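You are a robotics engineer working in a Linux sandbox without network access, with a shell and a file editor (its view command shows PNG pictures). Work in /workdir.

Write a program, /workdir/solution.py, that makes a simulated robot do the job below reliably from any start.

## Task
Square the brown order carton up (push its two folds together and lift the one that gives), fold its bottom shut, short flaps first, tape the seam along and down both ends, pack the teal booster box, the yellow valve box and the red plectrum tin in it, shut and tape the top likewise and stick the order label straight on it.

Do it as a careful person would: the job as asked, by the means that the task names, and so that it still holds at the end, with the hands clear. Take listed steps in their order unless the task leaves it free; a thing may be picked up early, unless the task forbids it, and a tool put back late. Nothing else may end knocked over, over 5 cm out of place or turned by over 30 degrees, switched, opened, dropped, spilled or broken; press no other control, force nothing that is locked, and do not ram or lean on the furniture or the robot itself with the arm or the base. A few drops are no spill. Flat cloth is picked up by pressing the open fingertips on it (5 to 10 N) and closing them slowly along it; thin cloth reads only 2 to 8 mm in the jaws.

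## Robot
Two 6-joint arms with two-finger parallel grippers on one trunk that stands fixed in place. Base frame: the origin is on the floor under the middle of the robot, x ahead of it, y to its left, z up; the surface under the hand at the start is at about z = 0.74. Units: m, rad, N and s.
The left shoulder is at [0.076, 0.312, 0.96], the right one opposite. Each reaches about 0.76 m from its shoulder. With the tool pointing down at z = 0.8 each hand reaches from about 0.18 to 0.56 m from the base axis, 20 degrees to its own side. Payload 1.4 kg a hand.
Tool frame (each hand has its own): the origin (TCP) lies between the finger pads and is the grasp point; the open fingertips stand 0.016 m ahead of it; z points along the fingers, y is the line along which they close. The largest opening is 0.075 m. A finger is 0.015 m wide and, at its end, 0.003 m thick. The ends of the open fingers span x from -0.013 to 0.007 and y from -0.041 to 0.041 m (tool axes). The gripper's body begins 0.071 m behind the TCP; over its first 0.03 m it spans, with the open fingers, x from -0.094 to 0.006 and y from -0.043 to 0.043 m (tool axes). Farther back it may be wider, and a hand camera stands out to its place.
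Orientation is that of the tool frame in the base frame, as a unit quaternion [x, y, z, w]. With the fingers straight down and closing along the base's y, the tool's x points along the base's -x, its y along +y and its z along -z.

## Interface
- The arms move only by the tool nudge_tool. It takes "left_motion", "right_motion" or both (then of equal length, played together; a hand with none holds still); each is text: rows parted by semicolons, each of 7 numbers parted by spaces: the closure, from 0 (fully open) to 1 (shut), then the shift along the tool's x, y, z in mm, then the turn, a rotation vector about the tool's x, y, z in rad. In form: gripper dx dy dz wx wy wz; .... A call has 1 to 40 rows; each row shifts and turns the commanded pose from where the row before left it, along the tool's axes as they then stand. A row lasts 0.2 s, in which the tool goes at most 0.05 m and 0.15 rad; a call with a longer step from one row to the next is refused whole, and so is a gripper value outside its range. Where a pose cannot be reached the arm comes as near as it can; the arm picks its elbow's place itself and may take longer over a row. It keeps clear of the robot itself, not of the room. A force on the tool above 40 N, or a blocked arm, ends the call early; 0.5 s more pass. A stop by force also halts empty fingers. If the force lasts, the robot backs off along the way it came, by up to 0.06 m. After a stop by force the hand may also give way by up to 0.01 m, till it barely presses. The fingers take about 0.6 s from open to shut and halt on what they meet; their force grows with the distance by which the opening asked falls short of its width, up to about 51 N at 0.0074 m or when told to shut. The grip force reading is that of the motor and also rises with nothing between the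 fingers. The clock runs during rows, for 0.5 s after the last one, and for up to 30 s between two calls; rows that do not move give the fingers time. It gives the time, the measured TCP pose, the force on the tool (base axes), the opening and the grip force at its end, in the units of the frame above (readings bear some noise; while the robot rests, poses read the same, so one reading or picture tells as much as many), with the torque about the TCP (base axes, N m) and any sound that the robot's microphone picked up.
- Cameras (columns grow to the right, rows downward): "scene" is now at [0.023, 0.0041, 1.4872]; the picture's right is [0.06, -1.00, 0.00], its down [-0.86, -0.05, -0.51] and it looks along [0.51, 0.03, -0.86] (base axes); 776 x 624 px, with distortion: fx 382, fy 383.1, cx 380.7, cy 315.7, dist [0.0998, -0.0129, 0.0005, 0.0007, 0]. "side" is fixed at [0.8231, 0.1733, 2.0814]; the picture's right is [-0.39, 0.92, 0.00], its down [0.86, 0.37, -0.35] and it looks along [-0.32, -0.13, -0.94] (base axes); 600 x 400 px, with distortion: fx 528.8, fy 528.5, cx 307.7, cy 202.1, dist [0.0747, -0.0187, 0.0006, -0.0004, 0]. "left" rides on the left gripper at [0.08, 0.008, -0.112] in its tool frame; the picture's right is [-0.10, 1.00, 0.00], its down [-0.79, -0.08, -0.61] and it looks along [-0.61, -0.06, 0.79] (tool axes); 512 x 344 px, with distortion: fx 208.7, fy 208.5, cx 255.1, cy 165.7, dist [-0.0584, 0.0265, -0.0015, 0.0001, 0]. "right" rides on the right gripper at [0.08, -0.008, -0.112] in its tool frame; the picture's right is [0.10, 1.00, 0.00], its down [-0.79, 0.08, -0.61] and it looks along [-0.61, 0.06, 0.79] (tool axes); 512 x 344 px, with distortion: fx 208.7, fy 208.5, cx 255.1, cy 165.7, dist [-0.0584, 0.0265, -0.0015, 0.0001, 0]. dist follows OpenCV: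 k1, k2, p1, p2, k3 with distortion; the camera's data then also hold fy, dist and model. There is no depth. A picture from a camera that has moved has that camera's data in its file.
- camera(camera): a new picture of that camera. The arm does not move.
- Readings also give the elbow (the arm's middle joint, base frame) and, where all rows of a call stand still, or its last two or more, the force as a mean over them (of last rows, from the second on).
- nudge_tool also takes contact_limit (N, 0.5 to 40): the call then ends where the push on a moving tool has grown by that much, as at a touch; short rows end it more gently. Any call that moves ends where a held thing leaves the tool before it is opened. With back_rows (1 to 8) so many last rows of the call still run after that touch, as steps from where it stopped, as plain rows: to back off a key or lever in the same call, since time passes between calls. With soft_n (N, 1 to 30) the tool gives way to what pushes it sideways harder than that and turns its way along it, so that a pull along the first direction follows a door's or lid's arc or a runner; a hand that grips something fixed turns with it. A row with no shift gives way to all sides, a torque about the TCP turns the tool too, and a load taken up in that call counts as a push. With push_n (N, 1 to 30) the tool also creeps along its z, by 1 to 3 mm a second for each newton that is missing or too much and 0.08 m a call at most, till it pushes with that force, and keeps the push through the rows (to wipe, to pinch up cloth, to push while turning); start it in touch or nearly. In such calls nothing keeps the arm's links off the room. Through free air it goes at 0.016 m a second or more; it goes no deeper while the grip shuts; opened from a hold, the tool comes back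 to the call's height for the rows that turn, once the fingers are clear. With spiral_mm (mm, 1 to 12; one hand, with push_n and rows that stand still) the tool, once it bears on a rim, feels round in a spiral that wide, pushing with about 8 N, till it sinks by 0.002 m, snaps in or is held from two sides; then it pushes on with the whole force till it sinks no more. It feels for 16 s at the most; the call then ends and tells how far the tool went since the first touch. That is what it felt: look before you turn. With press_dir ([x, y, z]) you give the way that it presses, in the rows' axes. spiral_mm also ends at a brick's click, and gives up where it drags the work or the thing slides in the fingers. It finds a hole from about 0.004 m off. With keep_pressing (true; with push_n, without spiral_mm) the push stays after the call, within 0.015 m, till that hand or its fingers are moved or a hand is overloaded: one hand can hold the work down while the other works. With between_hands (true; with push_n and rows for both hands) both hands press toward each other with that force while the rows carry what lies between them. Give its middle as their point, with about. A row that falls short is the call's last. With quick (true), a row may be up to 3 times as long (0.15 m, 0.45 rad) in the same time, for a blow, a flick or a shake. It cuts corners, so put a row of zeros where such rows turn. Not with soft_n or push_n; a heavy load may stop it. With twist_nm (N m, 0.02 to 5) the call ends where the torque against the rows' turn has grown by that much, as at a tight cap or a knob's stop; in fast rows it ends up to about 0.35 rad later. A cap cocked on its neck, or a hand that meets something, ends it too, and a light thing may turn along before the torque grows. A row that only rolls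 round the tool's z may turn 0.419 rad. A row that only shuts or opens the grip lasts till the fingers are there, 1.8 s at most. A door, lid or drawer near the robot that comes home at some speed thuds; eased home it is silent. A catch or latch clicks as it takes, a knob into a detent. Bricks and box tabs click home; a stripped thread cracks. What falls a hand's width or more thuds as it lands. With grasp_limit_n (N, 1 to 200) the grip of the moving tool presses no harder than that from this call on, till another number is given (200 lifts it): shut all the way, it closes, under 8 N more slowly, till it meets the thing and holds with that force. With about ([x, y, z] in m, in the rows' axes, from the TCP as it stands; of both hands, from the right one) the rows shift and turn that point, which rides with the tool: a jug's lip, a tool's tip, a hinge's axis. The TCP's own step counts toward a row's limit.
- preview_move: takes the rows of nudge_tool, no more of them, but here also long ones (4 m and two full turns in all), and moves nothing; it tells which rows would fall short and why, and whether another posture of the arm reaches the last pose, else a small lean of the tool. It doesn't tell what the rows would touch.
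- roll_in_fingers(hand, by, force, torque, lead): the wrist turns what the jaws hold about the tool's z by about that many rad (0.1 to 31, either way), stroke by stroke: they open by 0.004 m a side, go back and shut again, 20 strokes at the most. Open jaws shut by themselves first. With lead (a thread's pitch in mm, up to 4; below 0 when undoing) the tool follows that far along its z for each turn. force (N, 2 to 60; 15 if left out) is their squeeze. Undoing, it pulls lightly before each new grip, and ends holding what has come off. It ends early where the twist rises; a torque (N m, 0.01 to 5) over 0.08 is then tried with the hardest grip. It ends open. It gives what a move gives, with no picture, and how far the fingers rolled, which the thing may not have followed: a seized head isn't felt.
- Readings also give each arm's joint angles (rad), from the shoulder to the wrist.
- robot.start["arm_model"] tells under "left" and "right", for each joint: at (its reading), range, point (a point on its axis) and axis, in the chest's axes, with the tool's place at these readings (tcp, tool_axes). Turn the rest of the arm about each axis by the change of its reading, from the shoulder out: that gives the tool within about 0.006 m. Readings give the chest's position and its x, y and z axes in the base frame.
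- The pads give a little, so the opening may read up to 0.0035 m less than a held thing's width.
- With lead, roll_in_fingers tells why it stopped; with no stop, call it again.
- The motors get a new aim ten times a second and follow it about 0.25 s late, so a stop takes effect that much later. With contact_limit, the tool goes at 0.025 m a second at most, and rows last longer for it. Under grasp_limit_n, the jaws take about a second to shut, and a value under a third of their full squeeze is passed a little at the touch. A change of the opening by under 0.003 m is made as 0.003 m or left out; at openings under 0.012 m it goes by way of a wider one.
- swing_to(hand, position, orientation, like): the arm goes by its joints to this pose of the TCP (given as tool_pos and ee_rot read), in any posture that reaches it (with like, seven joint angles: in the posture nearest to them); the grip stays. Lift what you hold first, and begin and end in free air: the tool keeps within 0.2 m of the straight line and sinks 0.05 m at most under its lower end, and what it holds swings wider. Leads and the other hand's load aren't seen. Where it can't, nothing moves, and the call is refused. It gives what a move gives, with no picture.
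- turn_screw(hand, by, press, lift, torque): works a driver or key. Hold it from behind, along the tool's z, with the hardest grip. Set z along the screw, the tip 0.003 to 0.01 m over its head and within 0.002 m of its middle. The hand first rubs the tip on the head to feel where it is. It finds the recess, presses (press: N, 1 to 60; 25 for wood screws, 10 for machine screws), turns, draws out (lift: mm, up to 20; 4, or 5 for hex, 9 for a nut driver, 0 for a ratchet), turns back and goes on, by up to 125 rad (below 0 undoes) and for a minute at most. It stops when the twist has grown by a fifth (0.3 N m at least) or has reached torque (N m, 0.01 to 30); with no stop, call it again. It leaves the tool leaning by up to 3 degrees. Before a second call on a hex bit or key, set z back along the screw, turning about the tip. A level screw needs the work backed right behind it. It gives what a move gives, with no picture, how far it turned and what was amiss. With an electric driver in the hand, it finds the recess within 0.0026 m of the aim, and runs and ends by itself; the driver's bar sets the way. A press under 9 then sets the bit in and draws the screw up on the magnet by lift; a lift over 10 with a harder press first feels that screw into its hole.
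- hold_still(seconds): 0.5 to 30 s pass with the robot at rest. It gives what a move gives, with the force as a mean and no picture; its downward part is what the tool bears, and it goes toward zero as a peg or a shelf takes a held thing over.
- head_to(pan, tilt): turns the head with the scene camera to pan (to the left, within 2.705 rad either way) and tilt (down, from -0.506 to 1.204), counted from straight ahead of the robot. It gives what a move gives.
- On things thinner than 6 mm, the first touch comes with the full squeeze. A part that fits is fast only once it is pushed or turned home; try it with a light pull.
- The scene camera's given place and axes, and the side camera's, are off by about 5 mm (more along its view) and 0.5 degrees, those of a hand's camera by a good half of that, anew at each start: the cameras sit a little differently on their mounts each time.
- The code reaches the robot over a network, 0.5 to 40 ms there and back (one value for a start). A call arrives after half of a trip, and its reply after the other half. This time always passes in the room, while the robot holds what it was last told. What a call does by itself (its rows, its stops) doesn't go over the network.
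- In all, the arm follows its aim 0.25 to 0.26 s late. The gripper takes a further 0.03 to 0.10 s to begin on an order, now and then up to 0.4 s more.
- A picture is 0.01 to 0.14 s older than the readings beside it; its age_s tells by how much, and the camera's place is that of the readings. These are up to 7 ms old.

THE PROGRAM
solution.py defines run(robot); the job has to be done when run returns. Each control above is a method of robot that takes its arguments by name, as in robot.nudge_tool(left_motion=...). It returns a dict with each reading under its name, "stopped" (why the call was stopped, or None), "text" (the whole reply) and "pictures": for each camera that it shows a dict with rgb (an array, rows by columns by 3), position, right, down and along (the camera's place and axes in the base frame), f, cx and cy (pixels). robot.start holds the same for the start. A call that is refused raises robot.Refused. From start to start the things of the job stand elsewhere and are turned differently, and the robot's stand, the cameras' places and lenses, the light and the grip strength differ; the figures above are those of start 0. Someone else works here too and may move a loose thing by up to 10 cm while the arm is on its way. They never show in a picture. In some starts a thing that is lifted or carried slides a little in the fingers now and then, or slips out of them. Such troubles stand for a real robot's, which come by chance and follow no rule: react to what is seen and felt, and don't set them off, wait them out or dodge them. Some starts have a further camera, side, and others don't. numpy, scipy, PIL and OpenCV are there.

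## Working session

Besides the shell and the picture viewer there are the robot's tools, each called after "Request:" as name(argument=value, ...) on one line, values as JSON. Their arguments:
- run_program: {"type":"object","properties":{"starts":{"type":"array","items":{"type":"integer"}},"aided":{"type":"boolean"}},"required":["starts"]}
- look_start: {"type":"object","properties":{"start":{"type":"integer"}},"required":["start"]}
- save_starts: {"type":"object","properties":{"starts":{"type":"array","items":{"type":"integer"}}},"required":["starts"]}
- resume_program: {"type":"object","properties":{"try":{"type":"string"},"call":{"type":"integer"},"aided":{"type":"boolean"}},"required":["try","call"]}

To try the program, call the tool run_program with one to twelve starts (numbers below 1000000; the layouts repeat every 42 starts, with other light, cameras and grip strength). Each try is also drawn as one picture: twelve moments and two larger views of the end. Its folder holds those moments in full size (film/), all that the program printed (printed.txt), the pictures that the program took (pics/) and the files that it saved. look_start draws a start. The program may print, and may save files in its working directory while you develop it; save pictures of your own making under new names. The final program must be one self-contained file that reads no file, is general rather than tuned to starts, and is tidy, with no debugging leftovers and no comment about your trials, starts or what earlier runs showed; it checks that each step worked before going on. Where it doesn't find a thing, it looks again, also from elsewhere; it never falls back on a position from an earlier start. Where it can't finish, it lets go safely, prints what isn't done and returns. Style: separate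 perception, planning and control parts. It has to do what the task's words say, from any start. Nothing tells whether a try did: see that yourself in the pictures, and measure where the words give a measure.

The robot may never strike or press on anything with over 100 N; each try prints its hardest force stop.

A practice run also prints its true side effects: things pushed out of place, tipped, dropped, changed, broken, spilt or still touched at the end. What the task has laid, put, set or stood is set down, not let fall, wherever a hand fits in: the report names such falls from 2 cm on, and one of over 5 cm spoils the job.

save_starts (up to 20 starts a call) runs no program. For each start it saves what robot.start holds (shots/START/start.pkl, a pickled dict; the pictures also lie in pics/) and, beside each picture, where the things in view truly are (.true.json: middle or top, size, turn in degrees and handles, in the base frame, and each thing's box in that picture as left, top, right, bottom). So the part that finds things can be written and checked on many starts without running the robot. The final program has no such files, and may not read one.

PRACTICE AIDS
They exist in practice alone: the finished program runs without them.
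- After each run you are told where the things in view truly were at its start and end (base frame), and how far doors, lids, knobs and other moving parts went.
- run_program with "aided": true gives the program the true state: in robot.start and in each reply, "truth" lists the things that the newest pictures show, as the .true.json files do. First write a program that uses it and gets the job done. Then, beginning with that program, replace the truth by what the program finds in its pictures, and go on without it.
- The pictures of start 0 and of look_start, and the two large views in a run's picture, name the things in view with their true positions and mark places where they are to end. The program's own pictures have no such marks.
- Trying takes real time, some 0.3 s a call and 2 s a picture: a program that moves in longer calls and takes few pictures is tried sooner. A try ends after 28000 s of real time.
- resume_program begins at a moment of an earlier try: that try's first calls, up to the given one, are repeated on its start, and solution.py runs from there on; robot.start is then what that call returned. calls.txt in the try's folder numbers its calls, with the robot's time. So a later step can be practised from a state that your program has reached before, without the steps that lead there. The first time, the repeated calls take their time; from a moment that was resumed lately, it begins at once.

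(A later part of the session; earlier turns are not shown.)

```bash
cd /workdir; cat dev/moves.py
```

```text
# ======================================================================================
# Planning: how the hands are held
# ======================================================================================
def resting(hand):
    """Drawn back to the side, out of the head camera's view of the table."""
    out = heading(-40 * side(hand))
    return pose(shoulder(hand) + 0.22 * out + 0.06 * Z, pointing(out, 70))


SIGHTING = np.array([[0.2, 0.4, 1.7, 0.9, 1.3, 0.2], [0.3, 0.7, 1.7, 0.4, 0.6, 1.4], [0.6, 0.1, 2.4, -0.1, 1.7, 1.6],     # joint angles in
                     [0.9, 0.6, 1.1, 1.2, 1.8, 1.2], [1.0, 0.7, 1.6, 1.0, 2.5, -0.1], [0.5, 0.3, 1.8, 0.9, 1.2, -1.3]])   # which a hand sees the table


def leaning(towards, lean):
    """The tool pointing down with its tip swung this way, along which the jaws close."""
    return axes(sin(lean) * towards - cos(lean) * Z, x=np.cross(towards, Z))


def direction(C, local):
    return C[:3, :3] @ np.asarray(local, float)


class Drag:
    """Slides the carton over the table under two fingertips."""

    def __init__(self, start, end, spots):
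        self.start, self.end, self.spots = start, end, spots
        line = unit(direction(blend(start, end, 0.5), (spots['right'] - spots['left']) * (1, 1, 0)))
        self.R = {h: eased(h, [at(start, p), at(end, p) + 0.04 * Z, at(start, p) + 0.04 * Z], leaning(line, -20 * side(h)))
                  for h, p in spots.items()}

    def goals(self, done, press=0.0, pull=0.0, up=0.0):
        before, now, after = (blend(self.start, self.end, done + d) for d in (-0.01, 0, 0.01))
        ways = {h: at(after, p) - at(before, p) for h, p in self.spots.items()}
        longest = max(map(np.linalg.norm, ways.values()))
        return {h: touch(at(now, p) + up * Z, self.R[h], pull * ways[h] / longest - press * Z) for h, p in self.spots.items()}


class Squaring:
    """Raises the flat carton to a tube: the left tip stands against the left fold, the right hand takes the other.
    The carton only gives if the line of the push runs through both creases, so each fold is met by a fingertip's edge."""
    START = ((2, 8), (8, 13))                                       # degrees, N
    RAISE = ((50, 12), (65, 10), (80, 8))
    FLAT = 18                                                       # degrees, up to which it counts as flat
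    AWAY = 0.03                                                     # from the right fold, where the hand comes down
    STOP = NAIL - 0.003 * Y

    def __init__(self, C, force):
        self.C, self.along = C, C[:3, 0]
        self.give = ((8, force), (16, force - 3), (25, 15), (35, 13))
        self.left = eased('left', [self.left_fold() + up * Z for up in (0, 0.025)], leaning(self.along, 27))

    @staticmethod
    def opening(angle):
        return float(np.interp(angle, (35, 80), (JAWS, 0.05)))

    def pad(self, angle):
        return NAIL - self.opening(angle) / 2 * Y - np.interp(angle, (16, 50), (0, 0.004)) * Z

    def right(self, angle):
        lean = np.interp(angle, (2, 12, 35, 65), (20, 15, 16, 30))
        return eased('right', [self.corner(a) + 0.03 * Z for a in (0, angle)], leaning(self.along, -lean))

    def left_fold(self):
        return at(self.C, (-LENGTH / 2, 0, 0))

    def corner(self, angle):
        return at(self.C, (LENGTH / 2 + WIDTH * cos(angle), 0, BOARD + WIDTH * sin(angle)))

    def stop(self, push=0.0, press=0.0, back=0.0, up=0.0):
        return touch(self.left_fold() - back * self.along + up * Z, self.left, push * self.along - press * Z, self.STOP)

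    def beside(self, angle, back, up, press=0.0):
        return touch(self.corner(angle) + back * self.along + up * Z, self.right(angle), -press * Z, self.pad(angle))

    def push(self, angle, force, rise):
        line = unit(self.corner(angle) - self.left_fold() - BOARD * Z)
        return {'left': self.stop(force * line @ self.along, 4),
                'right': touch(self.corner(angle) + rise * Z, self.right(angle), -force * line, self.pad(angle))}

    def straddle(self, angle, press=0.0, torque=0.4):
        """The right hand astride the upper right corner, one tip on the top and one on the wall."""
        up, over = cos(angle) * self.along + sin(angle) * Z, cos(angle) * Z - sin(angle) * self.along
        pitch, outer = max(55, angle / 2), NAIL - self.opening(angle) / 2 * Y
        below = self.opening(angle) * cos(pitch) / sin(angle)
        place = self.corner(angle) - below * up - BOARD * over
        R = eased('right', place, leaning(self.along, pitch - 90), outer, margin=0.15)
        return Goal(pose(place - R @ outer, R), torque / (WIDTH - below / 2) * over - press * Z)


def standing_up(tube, end, done, lift, bend=25):
    """The right hand's pose while it tips the tube onto its far end, holding the upper flap at the near end."""
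    floor = blend(tube, end, done)
    R = floor[:3, :3] @ turn(X, -90 * done)
    middle = floor[:3, 3] + (np.abs(R[2]) @ (END, HEIGHT / 2 + FLAP, FLANK) + lift) * Z
    hinge, flap = np.array([0.01, -HEIGHT / 2, FLANK - BOARD / 2]), -turn(X, 15 * done - 25)[:, 1]
    grip = pose(hinge + 0.05 * flap, turn(X, 15 * done - bend) @ axes(cos(58) * Y - sin(58) * X, y=-Z))
    return pose(middle, R) @ grip


ENDS = {'left': -X, 'right': X}
FLANKS = {'left': Y, 'right': -Y}


def on_flap(C, level, out, angle, along, off=0.0):
    """A place on the outer face of the flap on this side, folded in by this angle, and that face's normal."""
    hinge = at(C, out * (END - BOARD / 2, FLANK - BOARD / 2, 0) + level * Z)
    out = direction(C, out)
    normal = sin(angle) * Z + cos(angle) * out
    return hinge + along * (cos(angle) * Z - sin(angle) * out) + (BOARD / 2 + off) * normal, normal


class ShortFlaps:
    """Both are pushed at once, slanting down, so that the table keeps the carton from sliding or shearing. If only one
    gives, that one braces the carton, and its hand can stand against the wall while the other flap is started."""

    def __init__(self, C, level):
        self.C, self.level = C, level

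    def _press(self, hand, angle, force, off, along=None, steepness=50):
        along = along or np.interp(angle, (75, 125), (0.055, 0.045))
        place, normal = on_flap(self.C, self.level, ENDS[hand], angle, along, off)
        R = pointing(-direction(self.C, ENDS[hand]), np.interp(angle, (0, 100, 140), (steepness, 62, 72)))
        return touch(place, eased(hand, place, R, margin=0.15), -force * normal)

    def one(self, hand, angle, force=0.0, off=0.0):
        other = other_hand(hand)
        return {hand: self._press(hand, angle, force, off, None, 36), other: self._press(other, 0, force * cos(angle), off, -0.017, 36)}

    def both(self, angle, force=0.0, off=0.0):
        return {h: self._press(h, angle, force, off) for h in HANDS}

    def clear(self):
        return {h: goal.shifted(0.05 * Z) for h, goal in self.both(0, off=0.04).items()}


class LongFlap:
    """One hand folds the long flap on its side, the other stands against the opposite side, just above its hinge if
    the flap there is still upright. Each pushes along the line from its wrist to its tip, in which the arm is stiffest.
    The packed boxes keep the near short flap from being creased deeply, so it springs up and would jam a long flap.
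    Then the other hand holds it down: astride the opposite long flap while that is upright, else through that flap."""
    PUSHES = ((8, 5.5), (18, 6.5), (30, 7), (42, 7.5), (55, 8), (70, 8.5), (82, 9), (90, 11))     # degrees, N

    def __init__(self, C, level, hand, other_angle):
        self.C, self.level, self.hand, self.other = C, level, hand, other_hand(hand)
        self.stop = 0.015 if other_angle < 25 else -0.017
        self.astride, self.through = level == UPRIGHT and other_angle < 25, level == UPRIGHT and other_angle >= 25
        self.openings = {hand: 0, self.other: 0.04 * self.astride}
        self.play = dict.fromkeys(HANDS, 0.0)

    @property
    def inward(self):
        return {h: -direction(self.C, out) for h, out in FLANKS.items()}

    def _straddle(self, force, off, up=0.0):
        inward, along = self.inward[self.other], self.C[:3, 0]
        place = at(self.C, (FLANK + min(off, 0.016) - self.play[self.other]) * FLANKS[self.other] + (-0.052, 0, self.level - 0.006 + up))
        R = axes(sin(13) * along + sin(4) * inward - Z, x=-along)
        return touch(place, eased(self.other, place, R, axis=R[:, 1]), force * inward - 1.5 * Z * (not up), NAIL - side(self.other) * 0.02 * Y)

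    def _press(self, hand, angle, along, force, off, brace=0.0):
        if self.astride and hand == self.other:
            return self._straddle(force, off)
        place = on_flap(self.C, self.level, FLANKS[hand], angle, along, off)[0] + self.play[hand] * self.inward[hand]
        place -= 0.025 * self.astride * self.C[:3, 0]
        normal, facing = (on_flap(self.C, self.level, FLANKS[hand], a, 0)[1] for a in (0.92 * angle, np.clip(angle - 10, 15, 65)))
        R = axes(sin(13) * self.C[:3, 0] - cos(13) * facing, x=-self.C[:3, 0])
        return touch(place, eased(hand, place, R, margin=0.15, axis=R[:, 1]), brace * self.inward[hand] - force * normal)

    def clear(self):
        goals = {h: self._press(h, 0, 0.08, 0, 0.055) for h in HANDS}
        return {**goals, self.other: self._straddle(0, 0.016, 0.115)} if self.astride else goals

    def walls(self, force=0.0, off=0.0):
        return {h: self._press(h, 0, -0.02, force, off) for h in HANDS}

    def goals(self, angle, force=0.0, off=0.0, shift=0.0, other_angle=90):
        flap = self._press(self.hand, angle, np.interp(angle, (0, 30, 90), (0.054, 0.058, 0.052)), force, off)
        brace = force * cos(0.92 * angle)
        other = (self._press(self.other, other_angle, 0.045, 9 * (not off), off, 0.6 * brace) if self.through
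                 else self._press(self.other, 0, self.stop, brace, off))
        return {self.hand: flap.shifted(shift * self.inward[self.hand]), self.other: other}

    def way_in(self):
        return [self.walls(off=0.014), *[self.goals(0, off=0.014, other_angle=a) for a in (0, 35, 70)[:1 + 2 * self.through]], self.goals(0, 1)]

    def way_out(self, angle, shift):
        return [self.goals(a, off=off, shift=shift, other_angle=b) for a, off, b in ((0.72 * angle, 0.005, 65), (0.39 * angle, 0.03, 35))]


def plan_turning(C, target, level):
    """The hand that carries the carton by one of its long flaps, and its way."""
    def way(out, ahead, pitch):
        return [pose(on_flap(T, level, out, 0, 0.052, -BOARD / 2)[0], pointing(ahead * T[:3, 0], pitch))
                for T in (blend(C, target, done) for done in np.linspace(0, 1, 8))]

    def margin(option):
        hand, poses = option
        return min(0.12, *(solve(hand, shifted(T, up * Z))[1] for T in poses for up in (0, 0.08)))

    best = max(((hand, way(out, ahead, pitch)) for ahead in (1, -1) for pitch in ((45, 60, 75) if level == BOTTOM_UP else (60, 45, 75))
                for hand in HANDS for out in (-Y, Y)), key=margin)
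    check(margin(best) > -0.1, 'the carton is out of reach')
    return best


class Lane:
    """The tape's way over the carton: s runs along the seam towards the robot, z up from the carton's top."""
    WALL, TOP = END + ROLLER_RADIUS, ROLLER_RADIUS                   # of the roller's middle
    FLEX = 0.0011                                                    # m / N that the roller yields unread

    def __init__(self, C, level):
        self.travel, self.across = -C[:3, 0], -C[:3, 1]
        self.top, self.tail, self.grip = at(C, (level + BOARD / 2) * Z), TAILS[level], TAPING
        self.ahead = self.higher = 0.0                               # of the reading, from the roller itself
        self.drift = self.sag = 0.0                                  # of the arm, from where it is sent

    def place(self, s, z, aside=0.0):
        return self.top + s * self.travel + aside * self.across + z * Z

    def gun(self, s, z, lean, forward=0.0, up=0.0, aside=0.0):
        """The roller at this place, the gun standing on it and leaning towards the robot."""
        R = axes(self.across, x=-sin(lean) * self.travel - cos(lean) * Z)
        place = self.place(s + self.ahead, z + self.higher + self.sag * (z < -0.025), aside - self.drift)
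        return Goal(pose(place - R @ ROLLER, R) @ self.grip, forward * self.travel + up * Z, at(inv(self.grip), ROLLER))

    def roller(self, tool):
        """Its s, its z, and how far it is to the side."""
        place = at(tool @ inv(self.grip), ROLLER) - self.top
        return place @ self.travel - self.ahead, place[2] - self.higher, place @ self.across

    def over_both_flaps(self, z, press=0.0, aside=0.0):
        return touch(self.place(0.05, z, aside), pointing(-self.travel, 60), -press * Z)

    def beside_the_tape(self, z, press=0.0):
        R = eased('left', self.place(0, 0, -0.062), pointing(turn(Z, 40) @ self.across, 48), axis=Z)
        return touch(self.place(0, z, -0.062), R, -press * Z)


ROLLING = 1


class Flip:
    """Turns the carton end over end: it is lifted between two fingertips beside its centre of gravity, swings round,
    and is drawn down over its lowest edge. The right hand rolls along, so that the friction at its tip helps.
    A stage tells how far the tips are towards the robot, their height, and that roll."""
    WHOLE = ((-0.032, 0.083, 0), (-0.005, 0.13, 25), (0.01, 0.16, 60), (-0.005, 0.198, 90), (-0.03, 0.198, 115),
             (-0.03, 0.172, 115), (0.0, 0.168, 115), (0.02, 0.153, 115), (0.04, 0.132, 115), (0.058, 0.105, 115))
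    HALF = ((0.003, 0.108, 0), (0.02, 0.135, 25), (0.02, 0.165, 60), (-0.03, 0.165, 90),
            (-0.03, 0.14, 90), (-0.01, 0.12, 90), (0.01, 0.098, 90))

    def __init__(self, C, quarters):
        self.C = C
        self.stages = np.array(self.HALF) * (quarters, 1, max(quarters, 0)) if quarters else np.array(self.WHOLE)
        self.middle = np.array([0.03 * quarters, 0.12, 0])
        self.inward = {h: -direction(C, out) for h, out in FLANKS.items()}
        self.play = dict.fromkeys(HANDS, 0.0)
        self.corner = {h: NAIL + np.clip(0.05 * self._axes(h, *self.stages[0])[:, 0] @ self.inward[h], -0.007, 0.007) * X for h in HANDS}

    def _axes(self, hand, s, z, roll):
        down, inward = 5 + roll * ROLLING if hand == 'right' else 22, self.inward[hand]
        if hand == 'right' and not ROLLING:
            inward = turn(Z, 20) @ inward
        R = axes(cos(14) * inward - sin(14) * Z, x=-cos(down) * self.C[:3, 0] - sin(down) * Z)
        return eased(hand, [self.place(hand, s, z, off) for off in (0, 0.02)], R, margin=0.15, axis=Z)

    def place(self, hand, s, z, off):
        return at(self.C, (FLANK + off - self.play[hand]) * FLANKS[hand] + (-s, 0, z))

    def clasp(self, s, z, roll, force=0.0, off=0.0):
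        """A hand that stands at a slant meets the wall with the corner of its tip."""
        return {h: touch(self.place(h, s, z, off), self._axes(h, s, z, roll), force * (0.1 * Z + self.inward[h]), self.corner[h])
                for h in HANDS}

    def walls(self, force=0.0, off=0.0):
        return self.clasp(*self.middle, force, off)

    def clear(self, s):
        places = {h: self.place(h, s, 0.2, 0.05) for h in HANDS}
        return {h: touch(p, eased(h, p, self._axes(h, s, 0.2, 0), margin=0.15, axis=Z)) for h, p in places.items()}


def tilted(along, tilt, lean):
    """The tool pointing down with its x along this line, its tip swung that way by tilt and to the left by lean."""
    return turn(along, lean) @ pointing(along, 90 - tilt)


def gap_to_carton(balls, C, height):
    """From a hand whose balls have their middles at these places."""
    return (outside(np.abs(at(inv(C), balls) - height / 2 * Z) - (END, FLANK, height / 2)) - HAND_BALLS[:, 3]).min(axis=-1)


def moving_cost(room, C, spot):
    gaps = [room.gap(blend(C, spot, f), (-END, -FLANK), (END, FLANK)) for f in (0.5, 1)]
    front, (distance, angle) = at(spot, corners((-END, -FLANK, 0), (END, FLANK, 0)))[:, 0].min(), apart(C, spot)
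    return lack(*gaps, front + 0.04 - room.edge, wanted=0.02) + 0.6 * (distance > 0) + (distance / 0.12) ** 2 + (angle / 60) ** 2


class Packing:
    """The left hand takes an item across its width and sets it on the carton's floor. The hand is nearly as long as
    the carton, so an item that goes to an end is held off its middle. A manner tells which way along the item the
    hand faces as it picks, its tilt and its lean."""
    PLACES = {'teal booster box': (0.026, 1, 0),                     # the grip along the item, its row, the least tilt
              'yellow valve box': (0.037, -1, 0),
              'red plectrum tin': (-0.022, -1, 25)}

    def __init__(self, name, item, C, manner=(1, 0, 0)):
        self.item, self.C, self.manner, self.size = item, C, manner, ITEMS[name]
        self.off_middle, self.row, least = self.PLACES[name]
        self.tilt = next((deg for deg in range(least, 45, 2) if solve('left', self._tool(1, 1, 0.05, deg))[1] > 0.06), 45)

    def picking(self, way, tilt, lean):
        along, height = way * self.item[:3, 0], self.size[2] / 2 + 0.016 - min(0.022, self.size[2] - 0.005)
        return pose(self.item[:3, 3] + self.off_middle * along + height * Z, tilted(along, tilt, lean))

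    @property
    def pick(self):
        return self.picking(*self.manner)

    @property
    def held(self):
        way, tilt, _ = self.manner
        return inv(self.picking(way, tilt, 0)) @ pose(self.item[:3, 3], axes(Z, x=way * self.item[:3, 0]))

    def _tool(self, ahead, aside, z, tilt):
        """Once it is all the way ahead, the hand's camera is clear of the near flap."""
        s = min(0.04, 0.08 * cos(tilt) + 0.112 * sin(tilt) - 0.083) - 0.005 * (1 - ahead) * np.sign(tilt - 10)
        lateral = aside * self.row * (WIDTH / 2 - self.size[1] / 2 - 0.016)
        return pose(at(self.C, (s, lateral, z)), tilted(self.C[:3, 0], tilt, 12 * aside * self.row))

    def _holding(self, ahead, aside, z):
        """With the item's lowest corner at this height."""
        for tilt in range(self.tilt, 60):
            T = self._tool(ahead, aside, z, self.tilt)
            T = pose(T[:3, 3], self._tool(ahead, aside, z, tilt)[:3, :3])
            T = shifted(T, (T[2, 3] - at(T @ self.held, corners(-self.size / 2, self.size / 2))[:, 2].min()) * Z)
            if solve('left', T)[1] > 0.05:
                break
        return T

    def way_in(self):
        return [self._holding(*stage) for stage in ((0, 0, UPRIGHT + FLAP + 0.025), (0, 0, 0.14), (0, 0.3, 0.09), (1, 1, 0.06), (1, 1, FLOOR))]

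    def raised(self, height):
        """Above the tray."""
        place = self.pick[:3, 3] * (1, 1, 0) + height * Z
        return pose(place, eased('left', place, self.pick[:3, :3], ZERO))


def plan_packing(room, name, item, C, movable=True):
    """How to take the item, and where the carton has to stand to be out of that hand's way and within its reach."""
    manners = np.array(list(itertools.product((1, -1), range(-21, 46, 3), range(-21, 22, 3))))
    picks = list(itertools.starmap(Packing(name, item, C).picking, manners))
    balls = np.array([balls_of(T) for T in picks])
    margins = np.array([min(solve('left', shifted(T, up * Z))[1] for up in (0, 0.06)) for T in picks])
    awkward = 5 * lack(margins, wanted=0.1) + lack(room.gap_to_hand(balls), wanted=0.01) + abs(manners[:, 2]) / 10
    spots = [flat_pose(x, y, deg) for x in np.arange(0.34, 0.49, 0.02) for y in np.arange(-0.13, 0.08, 0.01) for deg in range(-50, 1, 10)]
    best, least = None, np.inf
    for price, spot in sorted(((moving_cost(room, C, spot), spot) for spot in [C] + spots * movable), key=lambda pair: pair[0]):
        if price >= least:
            break
        plan = Packing(name, item, spot)
        costs = (price + awkward + ((plan.tilt - Packing.PLACES[name][2]) / 6) ** 2 + ((manners[:, 1] - plan.tilt) / 12) ** 2
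                 + 3 * lack(gap_to_carton(balls, spot, UPRIGHT + FLAP)))
        if costs.min() < least:
            best, least, plan.manner = plan, costs.min(), tuple(manners[costs.argmin()])
    say('packing', best.C[:2, 3], yaw_of(best.C), best.tilt, best.manner, least)
    return best


class Labelling:
    """The right hand pinches the end of the label that stands out from its feeder, peels it upward and lays it on the
    carton far end first. The left hand presses it on."""
    BITE, FREE = 0.01, 0.102                                         # of the label in the jaws, and ahead of them
    PEEL = ((0.002, 0.015, 30), (0.008, 0.035, 40), (0.018, 0.06, 45), (0.03, 0.09, 45), (0.03, 0.13, 35))
    MIDDLE = np.array([0.0, -0.028, UPRIGHT + BOARD / 2])

    def __init__(self, label, C, roll, swivel):
        self.label, self.C, self.roll, self.swivel = label, C, roll, swivel

    def _grip(self, frame, place, pitch):
        R = turn(Y, pitch - 27) @ turn(Z, self.swivel) @ axes(cos(27) * X - sin(27) * Z, x=self.roll * Y)
        return touch(at(frame, place), frame[:3, :3] @ R).T

    def pinch(self, ahead=0.0, up=0.0, pitch=27):
        return self._grip(self.label, (self.BITE - LABEL[0] / 2 + ahead, 0, up), pitch)

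    def way_to_pinch(self):
        T = self.pinch()
        return [shifted(T, up * Z - back * T[:3, 2]) for back, up in ((0.05, 0.07), (0.04, 0), (0, 0))]

    def lay(self, slope, up=0.0, back=0.0):
        far_end = self.MIDDLE + LABEL[0] / 2 * X
        return self._grip(self.C, far_end + self.FREE * (sin(slope) * Z - cos(slope) * X) + (-back, 0, up), 30)

    def press(self, along, force=0.0, up=0.0, across=0.0):
        R = eased('left', at(self.C, self.MIDDLE + [[-0.05, 0, 0], [0.05, 0, 0.05]]), pointing(direction(self.C, heading(-70)), 38), axis=Z)
        return touch(at(self.C, self.MIDDLE + (along, across, up)), R, -force * Z)

    def cost(self):
        way = self.way_to_pinch()
        margin = min(solve('right', T)[1] for T in way + [self.pinch(*self.PEEL[3]), self.lay(42, 0.02), self.lay(4, back=0.04)])
        gap = min(gap_to_carton(balls_of(T), self.C, UPRIGHT + BOARD) for T in way)
        return 3 * lack(margin, wanted=0.15) + 3 * lack(gap) + (self.swivel / 15) ** 2


def plan_labelling(room, label, C):
    """How to take the label, and where the carton has to stand to be out of that hand's way and within its reach."""
    spots = [flat_pose(x, y, deg) for x in np.arange(0.34, 0.5, 0.02) for y in np.arange(-0.12, 0.13, 0.02) for deg in range(-40, 31, 10)]
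    best, least = None, np.inf
    for price, spot in sorted(((moving_cost(room, C, spot), spot) for spot in [C] + spots), key=lambda pair: pair[0]):
        if price >= least:
            break
        for roll, swivel in itertools.product((1, -1), (0, -12, 12, -24, 24)):
            plan = Labelling(label, spot, roll, swivel)
            total = price + plan.cost() if price + (swivel / 15) ** 2 < least else np.inf
            if total < least:
                best, least = plan, total
    return best
```

```bash
cd /workdir; sed -n 1,330p dev/steps.py
```

```text
# ======================================================================================
# Control
# ======================================================================================
class Job:
    """Each step looks, plans, acts and checks its result. One that fails its check is begun anew."""
    TRIES = 6

    def __init__(self, robot):
        self.arms = Arms(robot)
        self.eyes = Eyes(robot, self.arms)
        self.room = self.spot = self.crosswise = self.parking = None
        self.carton = self.flaps = self.gun = self.gun_home = self.gun_grip = None
        self.level, self.lifted = BOTTOM_UP, set()
        self.crease, self.squeeze = -0.0005, 23                      # where (m, upward) and how hard (N) the right fold is pushed

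    def steps(self):
        def shutting(end):
            return [('folding the short flaps of the ' + end, self.fold_short_flaps),
                    ('folding the long flaps of the ' + end, self.fold_long_flaps), ('taping the ' + end, self.tape)]

        return [('finding the things', self.survey), ('squaring the carton up', self.square_up),
                ('standing the carton on end', self.stand_up), *shutting('bottom'), ('turning the carton over', self.turn_over),
                *[('packing the ' + name, functools.partial(self.pack, name)) for name in Packing.PLACES], *shutting('top'),
                ('putting the tape gun back', self.put_gun_back), ('sticking the label on', self.stick_label)]

    def attempt(self, step):
        for tries_left in reversed(range(self.TRIES)):
            try:
                return step()
            except Failed as trouble:
                say('RETRY', self.arms.state['t'], trouble)
                self.let_go()
                if not tries_left:
                    raise

    def let_go(self):
        """Lifts both hands clear from wherever they are, and lays the gun down if it is still held."""
        arms = self.arms
        arms.relax()
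        if self.gun_grip is not None and arms.width('right') < 0.012:
            self.gun_grip, arms.load['right'] = None, NO_LOAD
        free = HANDS if self.gun_grip is None else ('left',)
        with contextlib.suppress(Failed):
            arms.opening.update({h: min(JAWS, arms.width(h) + 0.015) for h in free})
            arms.move(rest=3, **{h: arms.pose(h) for h in HANDS})
        for hand in HANDS:
            with contextlib.suppress(Failed):
                T, point = arms.pose(hand), NAIL if hand in free else at(inv(self.gun_grip), ROLLER)
                above = shifted(T, max(0.0, CLEAR - at(T, point)[2]) * Z)
                arms.move(step=0.02, **{hand: pose(above[:3, 3], eased(hand, above[:3, 3], T[:3, :3], ZERO))})
        with contextlib.suppress(Failed):
            self.withdraw(*free)
            if self.gun_grip is not None:
                self.park_gun()

    def withdraw(self, *hands):
        self.arms.relax()
        self.arms.swing(**{h: resting(h) for h in hands or HANDS})
        for hand in hands or HANDS:
            if not near(self.arms.pose(hand), resting(hand), 0.012, 4):
                say('lost aim', hand, apart(self.arms.pose(hand), resting(hand)))
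                self.arms.find_aim(hand)

    def approach_carton(self, **goals):
        check(self.arms.swing(**goals), 'the hands cannot get to the carton')
        check(not self.eyes.carton_has_moved(), 'the carton was moved')

    def look_at_carton(self, expected=None):
        self.carton, self.flaps = self.eyes.carton(self.level, yaw_of(self.carton if expected is None else expected))

    def survey(self):
        self.withdraw()
        self.eyes.calibrate_head()
        self.gun_home = self.gun = self.eyes.gun()
        self.room = self.eyes.room(self.gun).plus(at(self.eyes.label(), FEEDER_OUTLINE))
        self.spot = plan_work_spot(self.crowded_room())
        self.crosswise = plan_crosswise(self.crowded_room(), self.spot)
        self.parking = plan_parking(self.room, self.gun_home, self.spot)
        say('spot', self.spot[:2, 3], yaw_of(self.spot), 'crosswise', self.crosswise[:2, 3], yaw_of(self.crosswise))
        for hand in HANDS:
            with contextlib.suppress(Failed):
                self.attempt(functools.partial(self.calibrate, hand))

    def calibrate(self, hand):
        """The hand looks at the flat carton from all sides, which tells how its arm's readings are off."""
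        before, sights = self.eyes.tube()[0], []
        for posture in SIGHTING:
            self.arms.swing(**{hand: forward(hand, posture)})
            self.arms.wait(0.5)
            sights.append(self.eyes.sight(hand))
        self.withdraw(hand)
        check(near(self.eyes.tube()[0], before, 0.004, 1.5), 'the carton was moved')
        self.arms.correct(hand, self.eyes.misreading(hand, sights))

    def crowded_room(self):
        return self.room.plus(at(self.gun, GUN_OUTLINE))

    # ---------------------------------------------------------------- setting the carton up
    def drag(self, target, spots, pull, press):
        arms, drag = self.arms, Drag(self.carton, target, spots)
        arms.opening.update(left=0, right=0)
        self.approach_carton(**drag.goals(0, up=0.07))
        arms.both([drag.goals(0, up=0.012)], step=0.02)
        arms.both([drag.goals(0, press=2), drag.goals(0, press)], step=0.008)
        arms.both([drag.goals(done, press, pull) for done in np.linspace(0, 1, 7)], step=0.01, rest=1)
        arms.both([drag.goals(1, press=3), drag.goals(1, up=0.01), drag.goals(1, up=0.07)], step=0.02)
        self.withdraw()

    def straighten_blank(self):
        for _ in range(3):
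            target = plan_blank_spot(self.crowded_room(), self.carton)
            if near(self.carton, target, 0.008, 3):
                return
            self.drag(target, {'left': np.array([-0.05, 0, 0.0105]), 'right': np.array([0.19, 0, 0.0135])}, 1.8, 5)
            self.carton, _ = self.eyes.tube()

    def push_folds(self, plan, stages, rise):
        """Tells how far apart the two hands end."""
        for angle, force in stages:
            self.arms.opening['right'] = plan.opening(angle)
            self.arms.both([plan.push(angle, force, rise)], step=0.008, rest=1)
            peek(angle)
        return np.linalg.norm(self.arms.tip('right', plan.pad(angle)) - self.arms.tip('left', plan.STOP))

    def meet_right_fold(self, plan):
        """Feels the table, and brings the fingertip to the fold at the height of its crease. Tells how much too high it is read."""
        arms = self.arms
        arms.move(left=plan.stop(press=1, back=0.014), right=plan.beside(2, plan.AWAY, -0.008, press=2.5), step=0.008, rest=1)
        rise = aim = arms.miss('right', plan.pad(0))[2] + self.crease
        arms.move(left=plan.stop(3, 4), right=plan.beside(2, plan.AWAY, aim), step=0.008)
        for _ in range(5):
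            arms.move(right=[plan.beside(2, 0.016, aim), plan.beside(2, 0, aim)], step=0.004, rest=1)
            too_high = arms.miss('right', plan.pad(0))[2] + aim - rise
            say('too high', too_high)
            if abs(too_high) < 0.0013:
                break
            aim -= 0.8 * too_high
        return rise

    def raise_tube(self, plan, angle):
        """Pushes the folds together and lifts the right one. Pushed too high, the fingertip slips over the fold;
        pushed too low, the carton does not give."""
        arms = self.arms
        arms.opening.update(left=0, right=plan.opening(angle))
        self.approach_carton(left=plan.stop(back=0.014, up=0.09), right=plan.beside(angle, plan.AWAY, 0.09))
        arms.move(left=plan.stop(back=0.014, up=0.015), right=plan.beside(angle, plan.AWAY, 0.012), step=0.02)
        if angle > plan.FLAT:
            arms.move(left=[plan.stop(press=1, back=0.014), plan.stop(3, 4)], right=plan.beside(angle, 0.02, -0.004), step=0.008)
            self.push_folds(plan, [(angle, 3)] + [stage for stage in plan.give + plan.RAISE if stage[0] > angle], -0.004)
            return
        rise = self.meet_right_fold(plan)
        for stage in plan.START:
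            span = self.push_folds(plan, [stage], rise)
            if span < 0.335:
                say('rise', rise, 'span', span)
                self.crease -= 0.002
                raise Failed('the fingertip slipped over the fold')
        shrunk = span - self.push_folds(plan, plan.give, rise)
        say('rise', rise, 'span', span, 'shrunk', shrunk)
        if shrunk < 0.005:
            self.push_folds(plan, plan.START[::-1], rise)
            arms.move(left=[plan.stop(2, 2), plan.stop(back=0.012, up=0.004)],
                      right=[plan.beside(2, 0.004, rise), plan.beside(2, 0.018, rise)], step=0.01)
            self.crease, self.squeeze = self.crease + 0.0015, 26
            raise Failed('the flat carton does not open')
        self.push_folds(plan, plan.RAISE, rise)

    def square_up(self):
        arms = self.arms
        self.carton, angle = self.eyes.tube()
        if angle <= Squaring.FLAT:
            self.straighten_blank()
        plan = Squaring(self.carton, self.squeeze)
        self.raise_tube(plan, min(angle, 75))
        arms.move(left=plan.stop(3, 4), right=plan.straddle(90, press=2), step=0.008)
        peek('straddle')
        shift = plan_shift(self.crowded_room(), self.carton, self.spot)
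        if shift:
            say('shift', shift)
            arms.move(left=plan.stop(2, up=0.015), step=0.01)
            plan = Squaring(self.carton @ pose(shift * X), self.squeeze)
            arms.move(left=plan.stop(4, up=0.015), right=plan.straddle(90), step=0.01)
        arms.move(right=plan.straddle(95, press=6), step=0.01)
        arms.move(left=[plan.stop(back=0.02, up=0.025), plan.stop(back=0.14, up=0.2)])
        arms.move(right=[plan.straddle(angle, press=5) for angle in (110, 125, 135)], step=0.01)
        peek('over')
        arms.wait(9)
        arms.move(right=[plan.straddle(angle, torque=0.1).shifted(0.012 * Z) for angle in (125, 110, 95)], step=0.01)
        arms.shift(right=0.05 * (Z + plan.along), step=0.02)
        self.withdraw()
        self.carton, angle = self.eyes.tube()
        check(angle > 78, 'the carton did not stay square')

    def stand_up(self):
        arms = self.arms
        if self.eyes.carton_stands():
            return self.look_at_carton(self.crosswise)
        self.carton, _ = self.eyes.tube()
        tube, end = self.carton, shifted(self.crosswise, 0.01 * X)
        before = shifted(standing_up(tube, end, 0, -0.012, 35), -0.038 * tube[:3, 1])
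        arms.opening['right'] = JAWS
        self.approach_carton(right=shifted(before, 0.06 * Z))
        arms.move(right=[before, standing_up(tube, end, 0, -0.012)], step=0.015)
        arms.opening['right'] = 0
        arms.move(right=standing_up(tube, end, 0, 0), step=0.004, rest=2)
        say('width', arms.width('right'))
        peek('pinch', 'right')
        check(arms.width('right') > PINCHED, 'the hand missed the flap')
        arms.move(right=[standing_up(tube, end, done, 0.015) for done in np.linspace(0.1, 1, 10)], step=0.025, spin=0.1)
        arms.move(right=standing_up(tube, end, 1, -0.004), step=0.008)
        arms.jaws(right=0.04)
        arms.shift(right=0.055 * Z, step=0.015)
        self.withdraw('right')
        self.look_at_carton(self.crosswise)

    def turn_carton(self, target, *within):
        """By a long flap. What a small move is seen to miss is allowed for in the next."""
        arms, lift, aim = self.arms, 0.003 * Z * (self.level == BOTTOM_UP), target
        self.look_at_carton()
        for _ in range(3):
            if near(self.carton, target, *within):
                return
            small = near(self.carton, target, 0.04, 15)
            hand, way = plan_turning(self.carton, aim, self.level)
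            say('turning', hand, inv(self.carton)[1, :3] @ (way[0][:3, 3] - self.carton[:3, 3]), way[0][2, 2])
            arms.opening[hand] = 0.05
            self.approach_carton(**{hand: shifted(way[0], 0.08 * Z)})
            arms.move(step=0.015, **{hand: way[0]})
            arms.jaws(rest=2, **{hand: 0})
            check(arms.width(hand) > PINCHED, 'the hand missed the flap')
            arms.move(step=0.02, spin=0.08, **{hand: [shifted(T, lift) for T in way]})
            arms.strive(rounds=2, **{hand: way[-1]})
            peek('turned')
            arms.relax()
            arms.jaws(**{hand: 0.05})
            arms.shift(**{hand: 0.08 * Z})
            self.withdraw(hand)
            self.look_at_carton(target)
            if small and near(self.carton, target, 0.04, 15):
                aim = target @ inv(self.carton) @ aim
        check(near(self.carton, target, 0.04, 12), 'the carton could not be brought to its place')

    def slide_carton(self, target, *within):
        """Between two fingertips on its long walls."""
        arms = self.arms
        self.look_at_carton()
        for _ in range(3):
            if near(self.carton, target, *within):
                return
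            plan = LongFlap(self.carton, self.level, 'right', 90)
            arms.opening.update(plan.openings)
            self.approach_carton(**plan.clear())
            self.feel_walls(plan)
            for done in np.linspace(0, 1, 2 + steps_between(self.carton, target, 0.02, 0.1))[1:]:
                plan.C = blend(self.carton, target, done)
                arms.both([plan.walls(4)], step=0.008)
            arms.both([plan.walls(off=0.02), plan.clear()], step=0.015)
            self.withdraw()
            self.look_at_carton(target)
        check(near(self.carton, target, 0.04, 12), 'the carton could not be brought to its place')

    # ---------------------------------------------------------------- shutting an end
    def fold_short_flaps(self):
        arms = self.arms
        self.turn_carton(self.crosswise, 0.03, 8)
        plan, standing = ShortFlaps(self.carton, self.level), [h for h in HANDS if self.flaps['ends'][h] < 45]
        arms.opening.update(left=0.04, right=0.04)
        self.approach_carton(**plan.clear())
        if len(standing) == 1:
            fold = functools.partial(plan.one, *standing)
            arms.both([fold(0, off=0.025)], step=0.02)
            arms.both([fold(0, 1), fold(0, 3), fold(25, 3.5), fold(50, 3.5), fold(85, 4)], step=0.008, rest=2)
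            peek(standing)
            arms.both([fold(60, off=0.005), fold(25, off=0.02), fold(0, off=0.025)], step=0.02)
        arms.both([plan.both(0, off=0.03)])
        arms.both([plan.both(0, 3), plan.both(25, 3)], step=0.008)
        peek('started')
        arms.both([plan.both(50, 3), plan.both(75, 3), plan.both(100, 5), plan.both(140, 6)], step=0.01)
        peek('deep')
        arms.wait(8)
        arms.both([plan.both(90, off=0.005), plan.both(70, off=0.05)], step=0.015)
        arms.move(**plan.clear())
        self.withdraw()
        self.turn_carton(self.spot, 0.015, 5)
        check(min(self.flaps['ends'].values()) > 55, 'a short flap did not stay folded')

    def fold_long_flaps(self):
        for hand in ('right', 'left'):
            self.slide_carton(self.spot, 0.04, 12)
            if self.flaps['flanks'][hand] < 40:
                self.fold_long_flap(hand)
                self.look_at_carton()
                check(self.flaps['flanks'][hand] > 40, 'a long flap did not stay folded')

    def feel_walls(self, plan):
        """The fingertips are not quite where they are read: clasping the carton tells by how much."""
        self.arms.both([plan.walls(off=0.02)], step=0.02)
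        self.arms.both([plan.walls(4, off=-0.006)], step=0.008, rest=2)
        for hand in HANDS:
            plan.play[hand] += self.arms.miss(hand) @ plan.inward[hand] + 0.006
        say('play', *plan.play.values())

    def fold_long_flap(self, hand):
        arms, plan = self.arms, LongFlap(self.carton, self.level, hand, self.flaps['flanks'][other_hand(hand)])
        arms.opening.update(plan.openings)
        self.approach_carton(**plan.clear())
        self.feel_walls(plan)
        arms.both(plan.way_in(), step=0.012)
        shift = 0.0
        for angle, force in plan.PUSHES:
            arms.both([plan.goals(angle, force, shift=shift)], step=0.008, rest=1)
            shift = arms.miss(plan.other) @ plan.inward[hand]
            fpeek(angle, plan)
            if np.linalg.norm(arms.miss(hand)) > 0.025:
                arms.both([*plan.way_out(0, shift), plan.clear()], step=0.015)
                raise Failed('a long flap is stuck')
        arms.wait(9)
        arms.both(plan.way_out(90, shift), step=0.015)
        arms.move(**plan.clear())
        self.withdraw()

    # ---------------------------------------------------------------- the tape gun
    def take_gun(self, grip):
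        arms = self.arms
        check(near(self.eyes.gun(), self.gun, 0.015, 7), 'the tape gun was moved')
        arms.opening['right'] = 0.06
        arms.swing(right=shifted(self.gun @ grip, 0.09 * Z))
        seen = self.eyes.gun_at_hand(self.gun)
```

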